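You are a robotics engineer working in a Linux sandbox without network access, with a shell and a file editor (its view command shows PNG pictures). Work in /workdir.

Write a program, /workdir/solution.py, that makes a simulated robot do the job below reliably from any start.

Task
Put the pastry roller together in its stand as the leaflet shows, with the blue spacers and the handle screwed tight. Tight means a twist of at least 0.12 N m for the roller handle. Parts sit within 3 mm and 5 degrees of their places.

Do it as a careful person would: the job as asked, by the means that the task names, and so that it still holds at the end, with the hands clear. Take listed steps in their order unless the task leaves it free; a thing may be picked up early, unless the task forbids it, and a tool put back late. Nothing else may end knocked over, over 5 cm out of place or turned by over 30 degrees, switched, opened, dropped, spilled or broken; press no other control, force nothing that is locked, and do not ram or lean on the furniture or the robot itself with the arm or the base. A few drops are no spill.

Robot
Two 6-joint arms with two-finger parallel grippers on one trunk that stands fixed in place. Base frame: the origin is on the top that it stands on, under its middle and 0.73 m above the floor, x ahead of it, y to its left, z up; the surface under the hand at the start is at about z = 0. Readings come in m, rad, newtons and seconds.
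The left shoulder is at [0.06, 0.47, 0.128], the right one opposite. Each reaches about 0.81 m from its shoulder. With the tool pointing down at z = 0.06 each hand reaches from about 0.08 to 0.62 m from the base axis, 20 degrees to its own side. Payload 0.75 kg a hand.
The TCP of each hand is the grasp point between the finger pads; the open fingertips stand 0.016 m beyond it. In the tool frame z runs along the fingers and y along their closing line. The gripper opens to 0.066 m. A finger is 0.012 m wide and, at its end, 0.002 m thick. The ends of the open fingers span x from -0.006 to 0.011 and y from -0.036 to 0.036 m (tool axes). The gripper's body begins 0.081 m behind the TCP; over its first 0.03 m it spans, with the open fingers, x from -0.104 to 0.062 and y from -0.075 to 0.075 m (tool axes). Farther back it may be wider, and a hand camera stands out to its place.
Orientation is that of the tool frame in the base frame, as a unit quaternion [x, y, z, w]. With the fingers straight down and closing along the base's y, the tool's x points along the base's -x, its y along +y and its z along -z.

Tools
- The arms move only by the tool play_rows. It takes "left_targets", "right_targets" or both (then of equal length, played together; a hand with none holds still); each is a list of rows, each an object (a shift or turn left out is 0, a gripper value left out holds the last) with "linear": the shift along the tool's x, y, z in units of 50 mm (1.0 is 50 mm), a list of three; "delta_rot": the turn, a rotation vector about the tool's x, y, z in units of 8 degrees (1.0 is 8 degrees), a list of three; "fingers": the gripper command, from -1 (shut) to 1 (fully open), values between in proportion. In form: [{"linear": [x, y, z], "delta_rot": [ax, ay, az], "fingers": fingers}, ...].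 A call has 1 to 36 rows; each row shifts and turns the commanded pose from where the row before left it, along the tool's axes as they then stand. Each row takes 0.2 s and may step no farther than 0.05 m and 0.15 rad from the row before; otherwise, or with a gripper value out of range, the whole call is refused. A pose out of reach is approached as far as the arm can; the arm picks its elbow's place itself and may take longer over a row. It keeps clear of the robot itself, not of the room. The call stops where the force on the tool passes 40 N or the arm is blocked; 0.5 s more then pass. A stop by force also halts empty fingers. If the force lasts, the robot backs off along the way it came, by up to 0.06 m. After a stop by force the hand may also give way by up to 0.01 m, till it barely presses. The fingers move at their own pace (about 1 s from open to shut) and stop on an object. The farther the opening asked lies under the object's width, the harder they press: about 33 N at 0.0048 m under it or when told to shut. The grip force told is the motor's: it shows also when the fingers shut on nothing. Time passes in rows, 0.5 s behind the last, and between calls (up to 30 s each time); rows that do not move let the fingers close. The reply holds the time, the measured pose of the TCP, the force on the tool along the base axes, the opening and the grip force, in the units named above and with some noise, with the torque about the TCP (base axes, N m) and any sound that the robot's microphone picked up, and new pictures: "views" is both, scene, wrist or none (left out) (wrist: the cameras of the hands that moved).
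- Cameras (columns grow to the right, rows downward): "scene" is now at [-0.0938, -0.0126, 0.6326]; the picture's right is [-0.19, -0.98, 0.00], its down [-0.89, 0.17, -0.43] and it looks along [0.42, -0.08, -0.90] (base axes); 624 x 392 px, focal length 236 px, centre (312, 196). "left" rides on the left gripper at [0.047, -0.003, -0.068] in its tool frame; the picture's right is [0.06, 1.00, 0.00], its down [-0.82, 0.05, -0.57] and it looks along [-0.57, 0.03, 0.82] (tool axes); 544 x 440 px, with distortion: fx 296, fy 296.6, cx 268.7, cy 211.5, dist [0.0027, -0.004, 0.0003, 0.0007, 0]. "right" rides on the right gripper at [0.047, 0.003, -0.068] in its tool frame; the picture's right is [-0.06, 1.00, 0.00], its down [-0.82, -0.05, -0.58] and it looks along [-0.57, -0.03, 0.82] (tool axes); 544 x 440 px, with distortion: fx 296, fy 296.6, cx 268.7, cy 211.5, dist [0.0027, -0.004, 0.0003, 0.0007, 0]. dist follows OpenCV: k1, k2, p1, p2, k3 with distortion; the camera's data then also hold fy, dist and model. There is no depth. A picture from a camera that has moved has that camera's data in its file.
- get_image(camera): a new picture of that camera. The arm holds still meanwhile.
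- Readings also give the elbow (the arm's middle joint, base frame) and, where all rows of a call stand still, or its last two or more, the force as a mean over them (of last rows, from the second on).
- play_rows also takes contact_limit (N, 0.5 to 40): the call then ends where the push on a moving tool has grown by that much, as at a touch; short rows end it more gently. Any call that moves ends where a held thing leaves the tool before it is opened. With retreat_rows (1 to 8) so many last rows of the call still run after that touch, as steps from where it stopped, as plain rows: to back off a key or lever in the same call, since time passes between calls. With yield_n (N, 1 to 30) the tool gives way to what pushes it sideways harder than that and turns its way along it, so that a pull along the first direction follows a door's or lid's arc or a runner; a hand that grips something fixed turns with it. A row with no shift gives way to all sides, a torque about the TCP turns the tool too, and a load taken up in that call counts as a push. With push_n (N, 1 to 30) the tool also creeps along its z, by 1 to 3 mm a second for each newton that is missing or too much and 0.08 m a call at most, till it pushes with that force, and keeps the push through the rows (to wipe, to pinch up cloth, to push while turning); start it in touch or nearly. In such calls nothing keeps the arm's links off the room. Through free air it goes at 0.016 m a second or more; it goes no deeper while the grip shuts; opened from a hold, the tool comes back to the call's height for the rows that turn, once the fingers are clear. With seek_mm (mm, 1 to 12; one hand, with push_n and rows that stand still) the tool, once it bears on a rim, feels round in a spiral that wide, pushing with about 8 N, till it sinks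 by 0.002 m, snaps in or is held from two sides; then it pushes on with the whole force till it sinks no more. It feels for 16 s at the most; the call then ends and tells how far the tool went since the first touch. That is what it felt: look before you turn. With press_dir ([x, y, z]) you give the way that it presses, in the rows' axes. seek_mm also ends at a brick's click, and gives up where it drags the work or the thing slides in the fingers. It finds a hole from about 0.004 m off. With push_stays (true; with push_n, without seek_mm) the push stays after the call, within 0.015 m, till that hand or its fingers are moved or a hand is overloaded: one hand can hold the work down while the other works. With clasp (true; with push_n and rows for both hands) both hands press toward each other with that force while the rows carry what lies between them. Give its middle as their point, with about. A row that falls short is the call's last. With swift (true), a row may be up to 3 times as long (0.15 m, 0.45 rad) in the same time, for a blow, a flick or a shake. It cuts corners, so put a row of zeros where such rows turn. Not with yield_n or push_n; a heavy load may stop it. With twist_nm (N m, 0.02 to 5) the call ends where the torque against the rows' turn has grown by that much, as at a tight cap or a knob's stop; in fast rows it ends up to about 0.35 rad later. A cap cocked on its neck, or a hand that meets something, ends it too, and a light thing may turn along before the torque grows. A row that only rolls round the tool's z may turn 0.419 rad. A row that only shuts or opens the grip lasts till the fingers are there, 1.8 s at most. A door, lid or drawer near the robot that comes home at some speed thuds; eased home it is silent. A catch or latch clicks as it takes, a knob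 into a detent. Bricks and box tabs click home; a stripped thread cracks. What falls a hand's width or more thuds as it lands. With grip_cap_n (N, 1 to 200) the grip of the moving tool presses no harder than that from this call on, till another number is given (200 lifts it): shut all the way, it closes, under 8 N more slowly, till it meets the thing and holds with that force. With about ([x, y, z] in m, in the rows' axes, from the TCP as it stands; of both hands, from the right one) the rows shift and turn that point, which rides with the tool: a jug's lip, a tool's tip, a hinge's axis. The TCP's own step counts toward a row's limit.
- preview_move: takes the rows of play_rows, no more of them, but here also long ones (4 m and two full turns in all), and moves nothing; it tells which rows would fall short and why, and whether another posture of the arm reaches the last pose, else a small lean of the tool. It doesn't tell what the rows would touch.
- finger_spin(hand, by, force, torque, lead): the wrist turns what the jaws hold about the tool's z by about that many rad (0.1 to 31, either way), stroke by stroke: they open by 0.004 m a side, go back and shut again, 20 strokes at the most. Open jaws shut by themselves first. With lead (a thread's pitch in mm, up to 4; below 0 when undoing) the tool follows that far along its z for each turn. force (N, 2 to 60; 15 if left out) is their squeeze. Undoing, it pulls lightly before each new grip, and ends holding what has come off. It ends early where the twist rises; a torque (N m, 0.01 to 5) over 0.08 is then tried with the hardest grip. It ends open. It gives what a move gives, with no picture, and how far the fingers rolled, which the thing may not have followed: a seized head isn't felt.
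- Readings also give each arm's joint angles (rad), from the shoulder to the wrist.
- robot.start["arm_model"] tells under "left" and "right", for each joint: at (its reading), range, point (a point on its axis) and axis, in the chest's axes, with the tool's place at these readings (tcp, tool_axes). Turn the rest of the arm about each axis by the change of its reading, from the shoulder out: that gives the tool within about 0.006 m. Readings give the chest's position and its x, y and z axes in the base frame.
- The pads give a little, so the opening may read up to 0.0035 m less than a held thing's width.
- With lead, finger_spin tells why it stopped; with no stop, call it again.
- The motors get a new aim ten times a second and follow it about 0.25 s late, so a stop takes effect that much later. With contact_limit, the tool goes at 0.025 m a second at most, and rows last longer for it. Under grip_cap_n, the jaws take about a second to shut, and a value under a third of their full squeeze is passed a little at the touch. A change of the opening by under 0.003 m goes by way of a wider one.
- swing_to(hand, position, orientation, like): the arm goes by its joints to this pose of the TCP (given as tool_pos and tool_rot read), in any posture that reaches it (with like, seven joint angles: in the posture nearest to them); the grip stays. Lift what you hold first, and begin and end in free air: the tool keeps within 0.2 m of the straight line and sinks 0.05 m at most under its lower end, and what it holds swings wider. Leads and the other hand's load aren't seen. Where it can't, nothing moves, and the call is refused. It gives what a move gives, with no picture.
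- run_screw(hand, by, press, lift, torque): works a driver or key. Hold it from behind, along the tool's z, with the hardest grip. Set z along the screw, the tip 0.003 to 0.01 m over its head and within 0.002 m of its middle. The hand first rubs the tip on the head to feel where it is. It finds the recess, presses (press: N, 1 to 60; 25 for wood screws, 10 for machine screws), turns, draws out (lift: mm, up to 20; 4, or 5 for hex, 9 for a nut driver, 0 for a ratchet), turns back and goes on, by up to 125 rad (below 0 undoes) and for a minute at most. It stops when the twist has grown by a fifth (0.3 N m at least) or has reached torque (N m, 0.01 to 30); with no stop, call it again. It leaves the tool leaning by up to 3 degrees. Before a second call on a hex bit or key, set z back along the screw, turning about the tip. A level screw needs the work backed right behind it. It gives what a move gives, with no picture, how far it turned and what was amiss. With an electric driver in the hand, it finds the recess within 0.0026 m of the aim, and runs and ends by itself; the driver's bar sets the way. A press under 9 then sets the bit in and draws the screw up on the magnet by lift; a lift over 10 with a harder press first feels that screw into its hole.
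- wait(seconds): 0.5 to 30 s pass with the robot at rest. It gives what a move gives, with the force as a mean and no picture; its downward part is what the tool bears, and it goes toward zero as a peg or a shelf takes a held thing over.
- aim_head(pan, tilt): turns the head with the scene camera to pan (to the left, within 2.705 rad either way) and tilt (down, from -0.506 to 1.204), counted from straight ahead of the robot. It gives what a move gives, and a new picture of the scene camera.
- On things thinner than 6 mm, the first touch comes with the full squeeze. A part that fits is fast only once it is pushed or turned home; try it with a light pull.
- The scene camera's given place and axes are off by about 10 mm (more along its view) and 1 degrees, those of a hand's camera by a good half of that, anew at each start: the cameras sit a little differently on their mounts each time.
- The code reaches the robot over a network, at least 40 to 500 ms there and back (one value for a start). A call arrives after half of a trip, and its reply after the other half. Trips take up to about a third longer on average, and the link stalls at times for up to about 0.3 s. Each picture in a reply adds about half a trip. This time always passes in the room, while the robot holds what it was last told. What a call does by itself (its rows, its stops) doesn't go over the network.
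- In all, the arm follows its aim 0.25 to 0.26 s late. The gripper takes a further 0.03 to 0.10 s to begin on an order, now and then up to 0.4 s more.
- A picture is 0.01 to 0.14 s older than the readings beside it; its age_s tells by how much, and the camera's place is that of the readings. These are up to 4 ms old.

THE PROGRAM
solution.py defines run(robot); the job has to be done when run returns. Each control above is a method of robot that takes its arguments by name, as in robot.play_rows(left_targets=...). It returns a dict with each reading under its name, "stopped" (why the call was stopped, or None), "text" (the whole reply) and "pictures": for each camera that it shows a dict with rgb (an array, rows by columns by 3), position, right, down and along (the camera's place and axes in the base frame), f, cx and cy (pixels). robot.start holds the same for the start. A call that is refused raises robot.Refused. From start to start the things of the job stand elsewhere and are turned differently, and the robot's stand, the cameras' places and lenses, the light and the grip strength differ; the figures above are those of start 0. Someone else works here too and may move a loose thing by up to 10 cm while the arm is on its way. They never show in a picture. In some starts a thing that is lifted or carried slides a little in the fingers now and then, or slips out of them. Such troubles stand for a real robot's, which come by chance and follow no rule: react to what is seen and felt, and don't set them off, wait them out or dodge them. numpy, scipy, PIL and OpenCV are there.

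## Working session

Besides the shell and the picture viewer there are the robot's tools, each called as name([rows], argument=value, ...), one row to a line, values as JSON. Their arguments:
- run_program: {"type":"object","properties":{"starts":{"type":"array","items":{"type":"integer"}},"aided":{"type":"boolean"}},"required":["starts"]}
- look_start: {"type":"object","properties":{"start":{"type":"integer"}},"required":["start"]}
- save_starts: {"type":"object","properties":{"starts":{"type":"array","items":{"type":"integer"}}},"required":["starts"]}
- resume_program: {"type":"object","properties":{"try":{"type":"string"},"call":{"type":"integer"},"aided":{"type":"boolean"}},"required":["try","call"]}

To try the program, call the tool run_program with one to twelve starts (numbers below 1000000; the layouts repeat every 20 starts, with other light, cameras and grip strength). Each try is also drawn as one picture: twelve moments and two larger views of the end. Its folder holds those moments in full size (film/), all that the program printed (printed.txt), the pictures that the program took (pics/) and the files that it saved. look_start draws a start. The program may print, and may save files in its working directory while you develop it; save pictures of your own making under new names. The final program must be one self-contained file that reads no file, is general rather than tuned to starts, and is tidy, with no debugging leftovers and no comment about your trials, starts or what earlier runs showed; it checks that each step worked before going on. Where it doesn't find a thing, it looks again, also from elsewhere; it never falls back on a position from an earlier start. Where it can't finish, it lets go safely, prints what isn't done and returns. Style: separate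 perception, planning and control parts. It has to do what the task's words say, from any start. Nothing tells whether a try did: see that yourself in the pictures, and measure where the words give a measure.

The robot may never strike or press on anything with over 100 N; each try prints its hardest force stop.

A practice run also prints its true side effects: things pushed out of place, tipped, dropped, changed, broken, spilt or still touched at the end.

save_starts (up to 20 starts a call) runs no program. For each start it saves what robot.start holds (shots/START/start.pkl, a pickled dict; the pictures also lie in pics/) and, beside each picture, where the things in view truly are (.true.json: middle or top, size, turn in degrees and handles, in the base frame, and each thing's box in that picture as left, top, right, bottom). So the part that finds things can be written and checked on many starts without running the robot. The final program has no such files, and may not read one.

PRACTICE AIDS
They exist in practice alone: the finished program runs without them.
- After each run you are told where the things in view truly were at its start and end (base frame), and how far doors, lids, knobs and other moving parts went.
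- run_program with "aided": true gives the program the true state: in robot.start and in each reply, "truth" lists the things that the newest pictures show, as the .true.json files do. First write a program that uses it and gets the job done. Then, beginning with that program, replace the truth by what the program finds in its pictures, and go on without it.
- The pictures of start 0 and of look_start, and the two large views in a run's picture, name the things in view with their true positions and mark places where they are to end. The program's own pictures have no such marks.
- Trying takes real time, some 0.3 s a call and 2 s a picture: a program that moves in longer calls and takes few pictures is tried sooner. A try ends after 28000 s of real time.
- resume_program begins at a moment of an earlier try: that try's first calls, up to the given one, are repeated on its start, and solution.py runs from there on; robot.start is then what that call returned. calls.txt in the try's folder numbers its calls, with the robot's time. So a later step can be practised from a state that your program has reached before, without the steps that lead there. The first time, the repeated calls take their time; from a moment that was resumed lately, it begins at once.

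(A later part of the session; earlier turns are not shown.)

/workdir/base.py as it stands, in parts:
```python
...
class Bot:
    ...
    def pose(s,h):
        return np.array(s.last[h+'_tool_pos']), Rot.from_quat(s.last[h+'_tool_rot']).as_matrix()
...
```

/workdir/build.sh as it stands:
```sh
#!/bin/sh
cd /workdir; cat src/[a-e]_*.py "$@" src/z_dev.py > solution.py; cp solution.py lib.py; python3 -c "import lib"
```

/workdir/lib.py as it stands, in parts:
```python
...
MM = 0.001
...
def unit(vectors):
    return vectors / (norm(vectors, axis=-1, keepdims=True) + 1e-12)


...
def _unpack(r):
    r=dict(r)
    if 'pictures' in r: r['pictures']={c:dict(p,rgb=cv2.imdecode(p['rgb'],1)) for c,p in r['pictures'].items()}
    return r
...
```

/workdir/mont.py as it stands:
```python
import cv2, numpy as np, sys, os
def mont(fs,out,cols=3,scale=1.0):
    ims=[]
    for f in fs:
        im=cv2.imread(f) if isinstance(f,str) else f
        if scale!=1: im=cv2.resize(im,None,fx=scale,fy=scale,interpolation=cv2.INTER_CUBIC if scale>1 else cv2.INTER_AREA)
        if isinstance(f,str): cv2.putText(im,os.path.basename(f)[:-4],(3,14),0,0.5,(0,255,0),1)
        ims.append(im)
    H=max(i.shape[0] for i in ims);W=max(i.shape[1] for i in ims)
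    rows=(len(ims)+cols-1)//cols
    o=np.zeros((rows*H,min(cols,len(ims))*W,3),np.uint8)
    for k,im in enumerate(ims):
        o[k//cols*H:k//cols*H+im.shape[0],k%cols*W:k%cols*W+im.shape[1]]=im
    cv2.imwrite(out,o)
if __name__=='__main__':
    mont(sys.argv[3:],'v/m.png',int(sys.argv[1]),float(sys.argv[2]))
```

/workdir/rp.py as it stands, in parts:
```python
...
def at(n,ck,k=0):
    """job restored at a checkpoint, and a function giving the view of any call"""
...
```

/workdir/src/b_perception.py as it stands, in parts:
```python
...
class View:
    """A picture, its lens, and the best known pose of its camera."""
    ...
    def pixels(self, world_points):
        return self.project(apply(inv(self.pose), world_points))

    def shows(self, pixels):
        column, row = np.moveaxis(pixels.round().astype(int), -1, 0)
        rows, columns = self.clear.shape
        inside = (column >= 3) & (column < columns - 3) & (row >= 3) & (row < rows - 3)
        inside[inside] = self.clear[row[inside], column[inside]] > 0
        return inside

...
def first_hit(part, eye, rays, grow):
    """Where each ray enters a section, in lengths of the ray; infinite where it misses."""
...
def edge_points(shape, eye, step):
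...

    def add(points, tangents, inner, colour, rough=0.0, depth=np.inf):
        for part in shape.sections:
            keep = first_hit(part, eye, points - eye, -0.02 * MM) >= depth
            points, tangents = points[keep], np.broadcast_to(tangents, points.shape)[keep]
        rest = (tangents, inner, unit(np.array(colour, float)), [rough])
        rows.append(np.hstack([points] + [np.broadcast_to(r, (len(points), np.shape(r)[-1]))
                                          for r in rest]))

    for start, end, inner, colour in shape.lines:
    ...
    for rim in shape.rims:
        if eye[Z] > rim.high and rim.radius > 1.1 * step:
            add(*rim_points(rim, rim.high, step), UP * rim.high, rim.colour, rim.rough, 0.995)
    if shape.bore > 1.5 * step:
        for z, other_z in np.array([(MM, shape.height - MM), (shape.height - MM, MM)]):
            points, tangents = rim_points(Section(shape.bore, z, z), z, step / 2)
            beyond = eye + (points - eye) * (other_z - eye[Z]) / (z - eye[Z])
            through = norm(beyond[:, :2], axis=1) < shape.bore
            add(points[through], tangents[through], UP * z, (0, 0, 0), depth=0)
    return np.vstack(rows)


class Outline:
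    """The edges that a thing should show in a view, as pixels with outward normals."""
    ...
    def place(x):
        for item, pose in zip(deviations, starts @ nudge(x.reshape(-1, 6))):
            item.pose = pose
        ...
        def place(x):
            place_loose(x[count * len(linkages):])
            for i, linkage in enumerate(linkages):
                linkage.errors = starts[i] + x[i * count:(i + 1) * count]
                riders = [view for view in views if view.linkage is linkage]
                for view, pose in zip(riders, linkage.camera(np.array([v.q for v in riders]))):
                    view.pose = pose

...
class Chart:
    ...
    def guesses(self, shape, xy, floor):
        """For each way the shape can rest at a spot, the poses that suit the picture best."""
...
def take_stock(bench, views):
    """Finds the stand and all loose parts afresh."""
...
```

View /workdir/v/m.png

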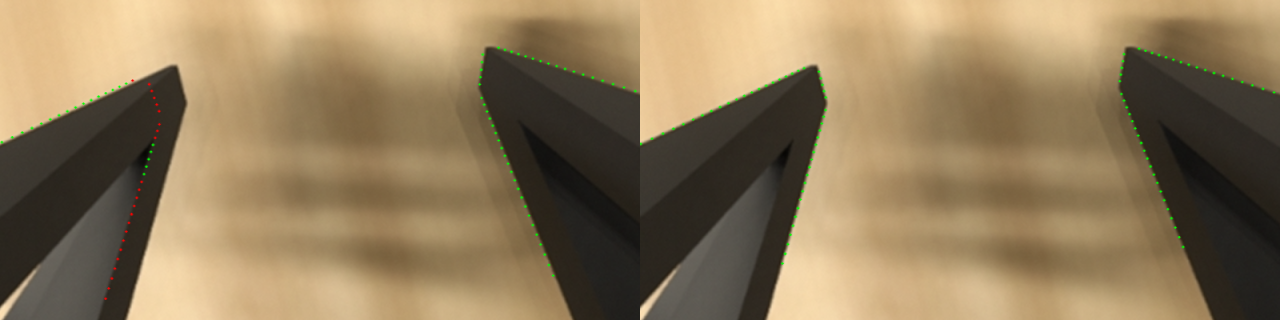

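```bash
cd /workdir && python3 - <<'EOF'
p='/workdir/src/b_perception.py';s=open(p).read()
s=s.replace('''    def add(points, tangents, inner, colour, rough=0.0, depth=np.inf):
        for part in shape.sections:
            keep = first_hit(part, eye, points - eye, -0.02 * MM) >= depth
            points, tangents = points[keep], np.broadcast_to(tangents, points.shape)[keep]
        rest = (tangents, inner, unit(np.array(colour, float)), [rough])
        rows.append(np.hstack([points] + [np.broadcast_to(r, (len(points), np.shape(r)[-1]))
                                          for r in rest]))
''','''    def add(points, tangents, inner, colour, rough=0.0, free=np.inf):
        """Adds an edge that counts where the ray to it runs free for that share of its length."""
        block = np.tile(np.concatenate([np.zeros(6), inner, colour, (rough, free)]), (len(points), 1))
        block[:, :3], block[:, 3:6] = points, tangents
        rows.append(block)
''').replace('(0, 0, 0), depth=0)\n    return np.vstack(rows)\n','''(0, 0, 0), free=0)
    edges = np.vstack(rows)
    for part in shape.sections:
        edges = edges[first_hit(part, eye, edges[:, :3] - eye, -0.02 * MM) >= edges[:, -1]]
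    edges[:, 9:12] = unit(edges[:, 9:12])
    return edges[:, :-1]
''')
s=s.replace('''            near = [other for other in views if Outline(other, guesses[0], known).share > 0.6]
            near = sorted(near, key=lambda other: norm(other.pose[:3, 3] - place))[:5] or [view]
''','''            near = sorted(views, key=lambda other: norm(other.pose[:3, 3] - place))
            near = [other for other in near if other.shows(other.pixels(place[None]))[0]
                    and Outline(other, guesses[0], known).share > 0.6][:5] or [view]
''')
open(p,'w').write(s)
EOF
./build.sh; (python3 o13.py 19:33 19:30 19:29 19:24 > /tmp/a.txt &  python3 o13.py 19:34 19:39 18:20 18:21 > /tmp/b.txt; wait; cat /tmp/a.txt /tmp/b.txt); cat > o14.py <<'EOF'
from rp import *
job,view,log=at(19,48,30);b=job.bench
i=next(i for i in range(50,len(log)) if log[i][0]=='aim_head')
v=View(lib._unpack(log[i][2])['pictures']['scene']);v.pose=v.pose@job.head_error
os.environ['DEVPRINT']='';take_stock(b,[v])
for l in lib._LINES:
    if 'axle' in l or 'handle' in l: print(l)
EOF
python3 o14.py; grep -e 'stock handle' -e CHECK runs/019_start39/dbg.txt | tail -8
```

```text
33 12 [0.43 0.66 0.6  0.37 0.71 0.37 0.38 0.47 0.41 0.42 0.41 0.39]
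[0] calibrated 1.00 0.95 [ 0.68  0.12 -0.32  0.02 -0.12  0.61] [  3.7   -3.
[0] calibrated 1.00 0.95 [ 0.52 -0.01  0.15 -0.18 -0.05  0.08] [  4.6    0.
20.58550477027893 247.544
30 12 [0.45 0.74 0.8  0.66 0.42 1.75 0.52 0.6  0.86 0.86 1.74 0.85]
[0] calibrated 1.00 0.93 [ 0.71 -0.1  -0.18  0.21 -0.03  0.41] [ -1.62  -3.
[0] calibrated 1.00 0.93 [ 1.01 -0.07 -1.19 -0.15  0.03  0.09] [ -2.74  -2.
25.230990648269653 247.544
29 12 [0.31 0.45 0.54 0.35 0.4  0.32 0.37 0.57 0.39 0.36 1.12 0.31]
[0] calibrated 1.00 0.96 [ 1.28 -0.   -1.57  0.27 -0.01  0.58] [  1.42   3.
[0] calibrated 1.00 0.95 [ 0.84  0.08 -0.8  -0.15 -0.09 -0.82] [  4.84   1.
24.629516124725342 257.304
24 12 [0.44 0.55 0.81 0.41 0.69 0.53 0.3  0.28 0.24 0.29 0.79 0.29]
[0] calibrated 1.00 0.95 [ 1.13 -0.08 -1.29  0.22  0.    0.27] [ 12.68   4.
[0] calibrated 1.00 0.95 [ 0.45 -0.17  0.08 -0.19  0.04 -0.42] [ 12.64   5.
22.04537844657898 257.304
34 12 [0.74 0.7  0.59 0.68 0.59 0.77 0.3  0.44 0.42 0.59 0.55 0.5 ]
[0] calibrated 1.00 0.93 [ 0.92  0.05 -0.04  0.1  -0.02  0.05] [  1.4   -3.
[0] calibrated 1.00 0.93 [ 0.3   0.12  0.87 -0.31 -0.07  0.11] [ -0.61  -5.
20.71573543548584 244.696
39 12 [0.43 0.23 0.52 0.42 0.47 0.25 1.   0.67 0.35 0.9  0.22 1.67]
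[0] calibrated 1.00 1.00 [ 0.61 -0.14 -0.92  0.12 -0.09  0.15] [  6.19  -4.
[0] calibrated 1.00 0.95 [ 0.7   0.22 -0.01 -0.13 -0.06  0.78] [ -3.18  -3.
20.15984010696411 255.62
20 12 [0.75 0.44 0.71 0.6  0.63 0.52 0.55 1.12 1.19 0.99 0.51 1.91]
[0] calibrated 1.00 0.95 [ 0.85  0.35 -0.32  0.1  -0.1   0.43] [  1.33  -1.
[0] calibrated 1.00 0.96 [ 0.8   0.18 -0.41 -0.12 -0.02 -0.36] [  1.49  -2.
27.78848433494568 255.62
21 12 [2.12 3.41 3.03 1.85 2.33 1.5  2.86 1.61 3.56 1.67 2.17 1.64]
[0] calibrated 1.00 1.00 [ 0.42 -0.12 -0.    0.07  0.11 -0.6 ] [  1.12  -2.
[0] calibrated 1.00 0.99 [ 0.06 -0.37  1.32 -0.13 -0.07 -0.69] [  6.05  -4.
22.51862859725952 255.62
[48]  find axle [336. 202.] 0.65 [0.71 0.72 0.72 0.57 0.51 0.47 0.37 0.41 0.41 0.53 0.41 0.35] 1
[48]  find axle [ 334. -282.] 0.62 [0.28 0.3  0.29 0.23 0.21 0.44 0.78 0.78 0.78 0.55 0.63 0.61] 1
[48] stock handle [ 320.48 -275.06   41.  ] 0.00 7.00
[48] stock axle [319.75 195.16 103.49] 0.71 6.00
[257] stock handle [  91.74 -200.89   14.7 ] 87.33 -1.06
[274] stock handle [  95.7  -201.47   12.08] 91.63 -0.62
[276] stock handle [  90.83 -201.36   13.94] 88.73 -1.71
[295] stock handle [  89.49 -201.35   12.05] 89.66 6.54
[300] stock handle [  95.13 -205.05   15.12] 87.47 166.86
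[318] stock handle [  95.08 -202.21   11.42] 91.24 -13.86
[320] stock handle [  90.65 -201.33   13.55] 89.29 -2.62
[339] stock handle [  91.73 -201.23   11.7 ] 87.12 -1.59
```

```bash
cd /workdir && ls && wc -l src/* && cat build.sh && cat src/a_geometry.py src/c_planning.py
```

```text
base.py
build.sh
exp1.py
lib.py
mont.py
o1.py
o10.py
o11.py
o12.py
o13.py
o14.py
o2.py
o3.py
o4.py
o5.py
o6.py
o7.py
o8.py
o9.py
pics
rp.py
runs
sh.py
shots
solution.py
src
src_v1
start0
t1.py
t2.py
t3.py
tt.py
v
vis0.py
x1.py
xh.py
  352 src/a_geometry.py
  616 src/b_perception.py
  260 src/c_planning.py
  171 src/d_control.py
  344 src/e_job.py
   70 src/z_dev.py
 1813 total
#!/bin/sh
cd /workdir; cat src/[a-e]_*.py "$@" src/z_dev.py > solution.py; cp solution.py lib.py; python3 -c "import lib"
"""Assembles the pastry roller: axle into the stand, wheels and blue spacers in turn, handle on top.

The file has five parts: shapes and kinematics, perception, planning, control, and the job itself.
Poses are 4 x 4 matrices, lengths are in metres and angles in radians.
"""
from contextlib import suppress
from copy import copy
from dataclasses import dataclass, field, replace

import cv2
import numpy as np
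from numpy.linalg import inv, norm
from scipy.spatial.transform import Rotation

MM = 0.001
DEG = np.pi / 180
X, Y, Z = 0, 1, 2


class Setback(Exception):
    """A step did not work out; the job looks at the bench afresh and tries it again."""


class Stopped(Setback):
    """The robot ended a move by itself: on a force, on a twist, or because the load fell."""


# ======================================================================================
# Shapes and kinematics
# ======================================================================================

def frame(rotation=np.eye(3), position=(0, 0, 0)):
    rotation, position = np.asarray(rotation, float), np.asarray(position, float)
    pose = np.zeros(np.broadcast_shapes(rotation.shape[:-2], position.shape[:-1]) + (4, 4))
    pose[..., :3, :3], pose[..., :3, 3], pose[..., 3, 3] = rotation, position, 1
    return pose


def shift(x=0.0, y=0.0, z=0.0):
    return frame(position=np.stack(np.broadcast_arrays(x, y, z), -1))


def turn(axis, angle):
    i, j = (axis + 1) % 3, (axis + 2) % 3
    pose = np.tile(np.eye(4), np.shape(angle) + (1, 1))
    pose[..., i, i] = pose[..., j, j] = np.cos(angle)
    pose[..., j, i], pose[..., i, j] = np.sin(angle), -np.sin(angle)
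    return pose


def nudge(six):
    """The pose made of a shift and a rotation vector."""
    return frame(Rotation.from_rotvec(six[..., 3:]).as_matrix(), six[..., :3])


def as_six(pose):
    spin = Rotation.from_matrix(pose[..., :3, :3]).as_rotvec()
    return np.concatenate([pose[..., :3, 3], spin], -1)


def apply(pose, points):
    return points @ pose[..., :3, :3].swapaxes(-1, -2) + pose[..., None, :3, 3]


def unit(vectors):
    return vectors / (norm(vectors, axis=-1, keepdims=True) + 1e-12)


def first(pair):
    return pair[0]


def wrap(angle, period=2 * np.pi):
    return (angle + period / 2) % period - period / 2


def tilt_of(pose):
    return np.arccos(np.clip(pose[..., Z, Z], -1, 1))


def yaw_of(pose):
    return np.arctan2(pose[..., Y, X], pose[..., X, X])


def spread(across, along, tilt, yaw):
    """Standard deviations of a pose, given in millimetres and degrees about its own z axis."""
    return np.array([across * MM, across * MM, along * MM, tilt * DEG, tilt * DEG, yaw * DEG])


@dataclass(frozen=True)
class Section:
    """A round or hexagonal length of a part; radius is measured to the flats."""
    radius: float
    low: float
    high: float
    colour: tuple = (0, 0, 0)  # RGB direction in which it stands out, zero where unknown
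    hexagon: bool = False
    rough: float = 0.0


def section(radius, low, high, colour=(0, 0, 0), hexagon=False, rough=0.1):
    return Section(radius * MM, low * MM, high * MM, colour, hexagon, rough * MM)


@dataclass(frozen=True, eq=False)
class Shape:
    """A part with its origin in the middle of its foot and z along its axis."""
    name: str
    sections: tuple = ()
    rims: tuple = ()  # edges that lie inside the silhouette, seen from above
    bore: float = 0.0  # radius of a hole right through
    lines: tuple = ()  # straight edges as (from, to, a point on the inner side, colour)
    rests: tuple = ()  # the ways it can lie, as (tilt, height of its coloured part's middle)

    @property
    def height(self):
        return max((part.high for part in self.sections), default=0)

    @property
    def hexagonal(self):
        return any(s.hexagon for s in self.sections + self.rims)


WHITE, BLACK, BLUE, RED = (0, .3, 1), (-1, -.6, 0), (-1, -.3, .6), (.4, -1, -.2)
BROWN, WOOD, METAL, SHADE = (.85, -1, -.2), (1, .2, -1), (-.7, .1, 1), (-1, -1, -1)

WHEEL = Shape("wheel", (section(10.9, 0, 20, WHITE), section(27.7, 9.5, 10.5, WHITE, rough=0.4)),
              rims=(section(10.8, 19.7, 19.7),), bore=4.3 * MM,
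              rests=((0, 10 * MM), (28 * DEG, 14 * MM)))
SPACER = Shape("blue spacer", (section(12, 0, 10, BLUE),), bore=4.3 * MM,
               rests=((0, 5 * MM), (90 * DEG, 12 * MM)))
RED_SPACER = Shape("red spacer", (section(12, 0, 20, RED),), rests=((0, 10 * MM),))
STAND = Shape("stand", (section(60, 0, 12, BLACK), section(24, 12, 50, BLACK)),
              rims=(section(14.8, 50, 50, hexagon=True),), rests=((0, 25 * MM),))
HANDLE = Shape("handle", (section(13, 0, 4, METAL, rough=0.6), section(12, 4, 62.3, BROWN, True),
                          section(10.6, 62.3, 64, BROWN, True)),
               rims=(section(12, 4, 4, BROWN, True), section(10.6, 64, 64, hexagon=True, rough=0.3)),
               rests=((0, 32 * MM), (91 * DEG, 12.6 * MM)))
AXLE = Shape("axle", (section(10.5, 0, 2, BROWN, True), section(12, 2, 60, BROWN, True),
                      section(13, 62.6, 63.2, METAL), section(4, 60, 174),
                      section(3.75, 174, 188, rough=0.2), section(2.9, 188, 189)),
             rims=(section(13, 63.2, 63.2, METAL), section(2.9, 189, 189)),
             rests=((0, 32 * MM), (92 * DEG, 13 * MM)))
TIP = Shape("axle's tip", (section(3.7, -15, -1), section(2.9, -1, 0)))
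CUP = Shape("cup", (section(23.3, 0, 30, SHADE),), rests=((0, 15 * MM),))
MAST = Shape("mast", (section(45, 0, 40), section(30, 40, 300)))
ARM_BASE = Shape("arm base", (section(100, 0, 30), section(65, 30, 160)))

# The leaflet's steps: each part, and the height in the stand at which its foot comes to rest.
LEAFLET = [(shape, height * MM) for shape, height in (
    (AXLE, 16), (WHEEL, 80), (SPACER, 100), (WHEEL, 110), (SPACER, 130), (WHEEL, 140), (SPACER, 160),
    (WHEEL, 170), (HANDLE, 196))]
KIT = [shape for shape, _ in LEAFLET] + 3 * [RED_SPACER]
THREAD_TURNS, THREAD_PITCH = 4, 1.25 * MM

BOARD_SIZE, BOARD_TOP = np.array([0.34, 0.76]), 9 * MM
BOARD_CORNERS = np.c_[np.array([(1, 1), (-1, 1), (-1, -1), (1, -1)]) * BOARD_SIZE / 2, np.zeros(4)]
BOARD = Shape("board", lines=tuple((BOARD_CORNERS[i - 1], BOARD_CORNERS[i], np.zeros(3), WOOD)
                                   for i in range(4)))

FULL_GAP = 66 * MM
PINCH = np.array([1.0, 0.0, 16.0]) * MM  # where a held part's axis leaves the fingertips
# Cross-sections of a finger in the tool frame: z, least x, greatest x, inner y, outer y.
FINGER = np.array([(16, -2.24, 7.8, 0, 1.63), (-20, -15.35, 14.8, 3.66, 17.8),
                   (-40, -22.6, 20, 5.6, 27), (-58, -26, 26, 7, 28)]) * MM


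def finger_corners(gap, side, levels=FINGER):
    return np.array([[(x, side * (gap / 2 + y), z) for x in (x0, x1) for y in (y0, y1)]
                     for z, x0, x1, y0, y1 in levels])


def finger_shape(gap):
    """The edges of both fingertips that the hand's camera sees against the background."""
    lines = []
    for side in (1, -1):
        tip, root = finger_corners(gap, side)[:2]
        inside = (tip.mean(0) + root.mean(0)) / 2
        lines += [(a, b, inside, SHADE)
                  for a, b in ((tip[0], root[0]), (tip[0], tip[2]), (tip[3], root[3]))]
    return Shape("fingers", lines=tuple(lines))


@dataclass(eq=False)
class Thing:
    shape: Shape
    pose: np.ndarray

    @property
    def middle(self):
        return (self.pose @ shift(z=self.shape.height / 2))[:3, 3]

    @property
    def upright(self):
        return tilt_of(self.pose) < 10 * DEG

    @property
    def lying(self):
        return tilt_of(self.pose) > 55 * DEG


def distance_to(thing, points):
    local = apply(inv(thing.pose), points)
    radial, z = norm(local[..., :2], axis=-1), local[..., Z]
    nearest = np.inf
    for part in thing.shape.sections:
        out = radial - part.radius * (1.155 if part.hexagon else 1)
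        over = np.maximum(part.low - z, z - part.high)
        outside = np.hypot(np.maximum(out, 0), np.maximum(over, 0))
        nearest = np.minimum(nearest, outside + np.minimum(np.maximum(out, over), 0))
    return nearest


@dataclass
class Bench:
    """What is known to be on the table."""
    board: Thing
    fixed: list  # the robot's own parts and the axle's cup
    stand: Thing = None
    built: list = field(default_factory=list)  # what sits in the stand, from the axle up
    loose: list = field(default_factory=list)

    @property
    def things(self):
        return self.fixed + [self.stand] * bool(self.stand) + self.built + self.loose

    @property
    def entry(self):
        """Where the next part's foot enters: the socket's mouth, or else the axle's tip."""
        host = self.built[0] if self.built else self.stand
        return host.pose @ shift(z=host.shape.height)

    @property
    def seat(self):
        """Where the next part's foot comes to rest."""
        return self.stand.pose @ shift(z=LEAFLET[len(self.built)][1])

    @property
    def complete(self):
        """Whether the stand and all the parts that are still needed have been found."""
        needed = [shape for shape, _ in LEAFLET[len(self.built):]]
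        return self.stand and all(len(self.of(shape)) >= needed.count(shape) for shape in needed)

    def of(self, shape):
        return [thing for thing in self.loose if thing.shape is shape]

    def without(self, thing):
        return replace(self, loose=[other for other in self.loose if other is not thing])

    def move_stand(self, pose):
        for thing in self.built:
            thing.pose = pose @ inv(self.stand.pose) @ thing.pose
        self.stand.pose = pose

    def on_board(self, points):
        return (points - self.board.pose[:3, 3]) @ self.board.pose[:3, :2]

    def floor(self, points):
        """Height of what a thing would rest on: the table, the board or the stand's plate."""
        height = BOARD_TOP * (np.abs(self.on_board(points)) < BOARD_SIZE / 2).all(-1)
        if self.stand:
            plate = STAND.sections[0]
            height += plate.high * (norm(points[..., :2] - self.stand.pose[:2, 3], axis=-1) < plate.radius)
        return height

    def room(self, points, skip=None):
        """Distance from each point to the things and to the leaflet that leans behind the board."""
        beyond = self.on_board(points)[..., X] - BOARD_SIZE[X] / 2
        nearest = np.maximum(0.33 * points[..., Z] - 0.94 * beyond, points[..., Z] - 0.28)
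        low, high = points.reshape(-1, 3).min(0) - 0.16, points.reshape(-1, 3).max(0) + 0.16
        for thing in self.things:
            if thing is not skip and ((low < thing.middle) & (thing.middle < high))[:2].all():
                nearest = np.minimum(nearest, distance_to(thing, points))
        return nearest


class Linkage:
    """One arm: the pose that its joints read as, and the pose that hand and camera truly have."""

    # Spread of the errors: base pose, joint zeros, sag of shoulder and elbow, camera mount.
    ERROR_SPREAD = np.r_[spread(5, 3, .4, .4), np.full(6, .03), .03, .03, spread(2, 2, .6, .6)]

    def __init__(self, model, chest, mount):
        points = np.array(model["point"]) + chest
        upper = points[3] - points[1]
        outward = np.cross(model["axis"][1], (0, 0, 1))
        self.shoulder = points[1]
        self.upper, self.fore = norm(upper), norm(points[5] - points[3])
        self.palm = norm(np.add(model["tcp"], chest) - points[5])
        self.crook = np.arctan2(upper @ outward, upper[Z]) - model["at"][1]
        self.signs = np.where([1, 0, 0, 1, 0, 1], np.sign(model["axis"][0][Z]), 1)
        self.limits = np.delete(np.array(model["range"]), 2, 0)
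        self.mount = mount  # the camera in the tool frame, as read
        self.jaws = inv(mount)  # the tool frame in the camera, as seen
        self.errors = np.zeros(len(self.ERROR_SPREAD))

    def elbow(self, q):
        return (shift(*self.shoulder) @ turn(Z, q[..., 0]) @ turn(Y, q[..., 1] + self.crook)
                @ shift(z=self.upper) @ turn(Y, q[..., 2] - self.crook))

    def read_pose(self, q):
        return (self.elbow(q) @ shift(z=self.fore) @ turn(Z, q[..., 3]) @ turn(Y, q[..., 4])
                @ shift(z=self.palm) @ turn(Z, q[..., 5]))

    def read_joints(self, pose):
        """The elbow-up posture that reads as this pose."""
        wrist = pose[..., :3, 3] - self.palm * pose[..., :3, Z] - self.shoulder
        far = norm(wrist, axis=-1)
        cosine = (far ** 2 - self.upper ** 2 - self.fore ** 2) / (2 * self.upper * self.fore)
        bend = np.arccos(np.clip(cosine, -1, 1))
        lift = np.arctan2(self.fore * np.sin(bend), self.upper + self.fore * np.cos(bend))
        q = np.zeros(np.shape(far) + (6,))
        q[..., 0] = np.arctan2(wrist[..., Y], wrist[..., X])
        q[..., 1] = np.arccos(wrist[..., Z] / far) - lift - self.crook
        q[..., 2] = bend + self.crook
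        rest = inv(self.elbow(q)) @ pose
        q[..., 3] = np.arctan2(rest[..., Y, Z], rest[..., X, Z])
        q[..., 4] = tilt_of(rest)
        q[..., 5] = np.arctan2(rest[..., Z, Y], -rest[..., Z, X])
        return q

    def levers(self, q):
        """How far the wrist hangs out from the shoulder and from the elbow."""
        fore = self.fore * np.sin(q[..., 1] + q[..., 2])
        return np.stack([fore + self.upper * np.sin(q[..., 1] + self.crook), fore], -1)

    def camera(self, q, errors=None):
        errors = self.errors if errors is None else errors
        true = q + errors[6:12]
        true[..., 1:3] += errors[12:14] * self.levers(q)
        foot = shift(*self.shoulder[:2])
        base = foot @ nudge(errors[:6]) @ inv(foot)
        return base @ self.read_pose(true) @ self.mount @ nudge(errors[14:])

    def hand(self, q):
        return self.camera(q) @ self.jaws

    def joints(self, hand):
        """The posture in which the hand truly has this pose."""
        q = self.read_joints(hand)
        for _ in range(4):
            q = self.read_joints(hand @ inv(self.hand(q)) @ self.read_pose(q))
        return q

    def freedom(self, q):
        """Angle left before a joint limit, a stretched elbow or a straight wrist."""
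        low = np.maximum(self.limits[:, 0] + .05, (-1.9, -1.0, .5, -2.0, .35, -np.pi))
        high = np.minimum(self.limits[:, 1] - .05, (1.9, np.pi, 2.85, 2.0, np.pi, np.pi))
        folded = (self.levers(q)[..., 0] - 0.12) * 5
        return np.minimum(np.minimum(q - low, high - q).min(-1), folded)


# ======================================================================================
# Planning
# ======================================================================================

def box_points(xs, ys, zs, step=14):
    axes = [np.linspace(a, b, int(np.ceil((b - a) / step)) + 1) for a, b in (xs, ys, zs)]
    grid = np.stack(np.meshgrid(*axes), -1).reshape(-1, 3)
    return grid[((grid == grid.min(0)) | (grid == grid.max(0))).any(1)] * MM


# The hand without its fingers: slide, camera, wrist, and the housing opposite the camera.
HAND_BODY = np.vstack([
    box_points((-28, 28), (-75, 75), (-110, -68)),
    box_points((35, 62), (-12, 12), (-84, -64), 8),
    box_points((-35, 35), (-35, 35), (-230, -125), 24),
    np.array([(x, y, z) for y in range(-39, 40, 13) for x, z in (
        (-40, -104), (-53, -98), (-66, -92), (-80, -86), (-93, -93), (-105, -101), (-111, -113),
        (-112, -126), (-90, -137), (-65, -145))]) * MM])
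CAMERA_PLACE = np.array([47, 0, -68]) * MM


def lean(heading, tilt):
    """The hand with PINCH at the origin, tilted to point along the heading, the camera on top.

    A negative tilt points it the other way, with the camera underneath.
    """
    return turn(Z, heading + np.pi) @ turn(Y, np.pi + tilt) @ shift(*-PINCH)


def surface_points(shape):
    return np.vstack([rim_points(part, z, 1)[0][::2] for part in shape.sections
                      for z in np.linspace(part.low, part.high, 2 + int((part.high - part.low) / 0.02))])


def clearance(bench, linkage, q, gap, load=None, taking=None):
    """Spare room in each posture; the fingers may meet the floor and the thing they are taking."""
    hands = linkage.hand(q)
    levels = np.array([np.interp(np.linspace(-16, 58, 11) * MM, -FINGER[:, 0], column)
                       for column in FINGER.T]).T
    tips = np.vstack([finger_corners(gap, side, levels).reshape(-1, 3) for side in (1, -1)])
    if load:
        tips = np.vstack([tips, apply(load.pose, surface_points(load.shape))])
    forearm = apply(linkage.elbow(q), np.linspace(0, linkage.fore, 9)[:, None] * UP)
    spare = np.full(len(q), 0.05)
    for points, margin, over_floor, skip in ((apply(hands, tips), 1 * MM, -3 * MM, taking),
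                                             (apply(hands, HAND_BODY), 7 * MM, 7 * MM, None),
                                             (forearm, 45 * MM, 45 * MM, None)):
        height = points[..., Z] - bench.floor(points) - over_floor
        spare = np.minimum(spare, np.minimum(bench.room(points, skip) - margin, height).min(-1))
    return spare


def joint_line(start, end, step=0.05):
    return np.linspace(start, end, int(np.abs(end - start).max() / step) + 2)


def straight_line(linkage, start, end, step=5 * MM):
    """Postures that take the hand from one pose to another along a straight line."""
    six = as_six(inv(start) @ end)
    count = int(max(norm(six[:3]) / step, norm(six[3:]) / 0.05)) + 2
    return linkage.joints(start @ nudge(np.linspace(0, 1, count)[:, None] * six))


def plan_route(bench, linkage, start, goal, gap, load=None, margin=12 * MM):
    """The lowest way from posture to posture that keeps clear: up, across and down again."""
    here, there = linkage.hand(start), linkage.hand(goal)
    ends = clearance(bench, linkage, np.array([start, goal]), gap, load)

    def lift(pose, z, spare):
        leg = straight_line(linkage, pose, shift(z=max(z - pose[Z, 3], 0)) @ pose, 10 * MM)
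        good = linkage.freedom(leg) > min(0, linkage.freedom(leg[0])) - 0.01
        good &= clearance(bench, linkage, leg, gap, load) > min(margin, spare) - 2 * MM
        return leg[:max(1, np.cumprod(good).sum())]

    for drawn_in in (0, 0.3, 0.6):
        for z in np.arange(min(here[Z, 3], there[Z, 3]), 0.48, 0.04):
            up, down = lift(here, z, ends[0]), lift(there, z, ends[1])
            via = (up[-1] + down[-1]) / 2 + drawn_in * np.array([0, -1, 0.8, 0, 0.2, 0])
            across = np.vstack([joint_line(up[-1], via), joint_line(via, down[-1])])
            places = linkage.hand(across)[:, None, :3, 3]
            gone = norm(places - np.array([here, there])[:, :3, 3], axis=-1)
            needed = np.minimum((ends - 2 * MM + 0.2 * gone).min(1), margin)
            if (clearance(bench, linkage, across, gap, load) > needed).all():
                return np.vstack([up, across, down[::-1]])
    if margin > 0:
        return plan_route(bench, linkage, start, goal, gap, load, 0)
    raise Setback("there is no clear way for the arm")


def park_posture(linkage):
    x, y = linkage.shoulder[:2]
    return linkage.joints(shift(x + 0.24, y + 0.03 * np.sign(y), 0.25) @ lean(np.pi, 0))


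def tour_postures(bench, linkage, heights, count, random):
    """Postures, as unlike each other as may be, from which a hand's camera sees the board."""
    tries, side = 700, np.sign(linkage.shoulder[Y])
    hands = lean(random.uniform(-np.pi, np.pi, tries), random.uniform(-15, 35, tries) * DEG)
    looks = (hands @ linkage.mount)[:, :3, Z]
    targets = apply(bench.board.pose, random.uniform((-.06, -.03, 0), (.03, .2, 0), (tries, 3)) * (1, side, 1))
    hands[:, :3, 3] = targets + looks * (random.uniform(*heights, tries) / looks[:, Z])[:, None]
    q = linkage.joints(hands)
    q = q[linkage.freedom(q) > 0.1]
    q = q[clearance(bench, linkage, q, FULL_GAP) > 0.03]
    chosen = [q[:, 5].argmin(), q[:, 5].argmax()]
    while len(chosen) < count:
        apart = norm((q[:, None] - q[chosen]) * (1, 1.5, 1, 1.5, 1.5, 0.5), axis=-1)
        chosen.append(apart.min(1).argmax())
    return sorted(q[chosen], key=lambda posture: posture[5])


def drawn_back(hands, share=1.0):
    """The poses from which hands reach in: up and back, in the plane between their fingers."""
    across = hands[..., :3, Y]
    back, up = unit(np.cross(across, UP)), unit(UP - across * across[..., Z:])
    wristward = 0.1 * hands[..., :3, X] - hands[..., :3, Z]
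    back *= np.sign((back * wristward).sum(-1, keepdims=True))
    return frame(position=np.asarray(share)[..., None] * (40 * MM * back + 55 * MM * up)) @ hands


def effort(bench, linkage, hands, gap, taking=None):
    """The cost of each row of hand poses; infinite where one is out of reach or has no room."""
    q = linkage.joints(hands)
    freedom = linkage.freedom(q).min(1)
    able = (freedom > 0) & (np.abs(np.diff(q, axis=1)) < 1.5).all((1, 2))
    spare = np.full(len(q), -1.0)
    if able.any():
        room = clearance(bench, linkage, q[able].reshape(-1, 6), gap, taking=taking)
        spare[able] = room.reshape(able.sum(), -1).min(1)
    cost = np.exp(-np.abs(freedom) / 0.15) + np.exp(-np.abs(spare) / (5 * MM))
    return np.where(spare > 0, cost + 2 * linkage.levers(q)[:, 0, 0] + 0.2 * np.abs(q[:, 0, 3]), np.inf)


@dataclass(frozen=True)
class Hold:
    """How a part is held: how far up, how wide it is there, and the hand's tilts, best first."""
    height: float
    width: float
    tilts: tuple


HOLDS = {WHEEL: Hold(15 * MM, 22 * MM, (29, 20, 38, 10)),
         SPACER: Hold(3.2 * MM, 24 * MM, (29, 20, 38, 10)),
         AXLE: Hold(76 * MM, 8 * MM, (-27, -35)),
         HANDLE: Hold(14 * MM, 24 * MM, (-15, -23, -31, -6))}
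LYING_TILTS = (-55, 55, -70, 70, -85, 85)
TAKING_PLAY, LEAVING_PLAY = 20 * MM, 12 * MM  # how much wider than a part the fingers open
APPROACH = 10 * MM


def grasps(thing, tilt):
    """The poses, in a thing's own frame, in which a hand of this tilt to its axis can take it."""
    headings = np.arange(30, 390, 60 if thing.shape is HANDLE else 15) * DEG
    options = shift(z=HOLDS[thing.shape].height) @ lean(headings, tilt)
    if thing.lying:
        options = shift(z=2 * MM) @ options @ shift(z=3 * MM)
        if thing.shape.bore:
            options = np.concatenate([options, shift(z=thing.shape.height) @ turn(X, np.pi) @ options])
    return options


def plan_grasp(bench, postures, thing, plan_use):
    """The arm's linkage and the grasp that suit both taking a thing and its use, or None.

    postures tells for each linkage how it stands now.
    """
    best, hold = (np.inf, None), HOLDS[thing.shape]
    for rank, tilt in enumerate(LYING_TILTS if thing.lying else hold.tilts):
        options = grasps(thing, tilt * DEG)
        hands = drawn_back(thing.pose @ options[:, None], (0, 0.2, 0.5, 1))
        for linkage, q in postures.items():
            costs = 0.6 * rank + effort(bench, linkage, hands, hold.width + TAKING_PLAY, thing)
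            costs += 0.25 * np.sqrt(np.abs(linkage.joints(hands[:, -1]) - q).max(1))
            for i in np.argsort(costs)[:4 if thing.shape is AXLE else 1]:
                if costs[i] < best[0]:
                    use = plan_use(bench.without(thing), linkage, Thing(thing.shape, inv(options[i])))
                    best = min(best, (costs[i] + use[0], (linkage, options[i])), key=first)
    return best[1]


def right_way_up(load):
    """The load's pose; a ring is alike at both ends, and its foot is the end away from the hand."""
    if load.shape.bore and load.pose[Z, Z] > 0:
        return load.pose @ shift(z=load.shape.height) @ turn(X, np.pi)
    return load.pose


def beside(load):
    """Two shifts of the hand, sideways and level, that show its camera what is under the load."""
    pose = right_way_up(load)
    level = unit(np.cross(pose[:3, Z], (0, 1, 0)))
    sight_normal = np.array([np.cos(18 * DEG), 0, np.sin(18 * DEG)])
    off = (pose[:3, 3] - APPROACH * pose[:3, Z] - CAMERA_PLACE) @ sight_normal
    slope = level @ sight_normal
    along = np.clip(off * slope / (slope ** 2 + 0.02), -30 * MM, 90 * MM)
    return frame(position=along * level + np.array([(0, 45, 0), (0, -45, 0)]) * MM)


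def plan_mounting(bench, linkage, load):
    """Cost and pose of the load at the entry, turned so that the arm can bring it down there."""
    poses = bench.entry @ turn(Z, np.arange(0, 360, 60 if load.shape is AXLE else 10) * DEG)
    depth = min(bench.entry[Z, 3] - bench.seat[Z, 3], 60 * MM)
    hands = poses[:, None] @ shift(z=np.array([APPROACH, -depth])) @ inv(right_way_up(load))
    hands = np.concatenate([hands[:, :1] @ beside(load), hands, drawn_back(hands[:, 1:])], 1)
    costs = effort(bench, linkage, hands, HOLDS[load.shape].width + LEAVING_PLAY)
    return costs.min(), poses[costs.argmin()]


def plan_depth(bench, linkage, load, entry):
    """How far the hand can lead a part down before its own body would meet the axle's tip."""
    depths = np.linspace(0, bench.entry[Z, 3] - bench.seat[Z, 3], 40)
    q = linkage.joints(entry @ shift(z=-depths) @ inv(load.pose))
    clear = clearance(bench, linkage, q, HOLDS[load.shape].width) > 0
    return depths[np.cumprod(clear | (depths < 60 * MM)).sum() - 1]


def plan_standing(bench, linkage, load):
    """Cost and pose of the load upright on a free spot that both arms reach, or the axle in its cup."""
    spots = apply(bench.board.pose, np.insert(square_grid(0.12, 0.035) * (1, 2.2), Z, 0, 1))
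    if load.shape is AXLE:
        spots = np.array([thing.pose[:3, 3] for thing in bench.fixed if thing.shape is CUP])
    room = bench.room(spots + 10 * MM * UP)
    costs = 3 * norm(spots[:, :2] - (0.2, 0), axis=1) + 3 * np.exp(-(room - 0.03) / 0.02)
    chosen = np.argsort(costs + 10 * (room < 0.035))[:8]
    poses = (frame(position=spots[chosen, None]) @ turn(Z, np.arange(12) * 30 * DEG)).reshape(-1, 4, 4)
    hands = drawn_back(poses[:, None] @ inv(right_way_up(load)), (0, 0.5, 1))
    costs = costs[chosen].repeat(12) + effort(bench, linkage, hands, HOLDS[load.shape].width + LEAVING_PLAY)
    return costs.min(), poses[costs.argmin()]


def plan_fetch(bench, postures, shape):
    """Which thing to take, the linkage and the grasp, and whether it can be mounted so held."""
    things = sorted(bench.of(shape), key=lambda thing: norm(thing.middle - bench.stand.middle) - thing.upright)
    for plan_use in (plan_mounting, plan_standing):
        for thing in things:
            plan = plan_grasp(bench, postures, thing, plan_use)
            if plan:
                return thing, *plan, plan_use is plan_mounting
    raise Setback(f"no {shape.name} is within reach" if things else f"no {shape.name} is in sight")


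def spin_posture(linkage, handle, tilt):
    """The posture with the fingers along two flats and the wrist's axis through the handle's."""
    foot = handle.pose[:3, 3]
    inward = np.arctan2(*(linkage.shoulder - foot)[[Y, X]])
    tool = shift(*foot) @ shift(z=13 * MM) @ lean(inward, -tilt) @ shift(PINCH[X])
    q = linkage.joints(tool @ linkage.mount @ nudge(linkage.errors[14:]) @ linkage.jaws)
    q[5] += wrap(yaw_of(linkage.hand(q)) - yaw_of(handle.pose) - 30 * DEG, 60 * DEG)
    return q


def plan_spin(linkages, handle):
    """The linkage that can stand most upright over the handle, and the tilt that it needs."""
    for tilt in np.arange(20) * DEG:
        for linkage in linkages:
            if linkage.freedom(spin_posture(linkage, handle, tilt)) > 0.1:
                return linkage, tilt
    raise Setback("the stand is too far away to turn the handle")
```

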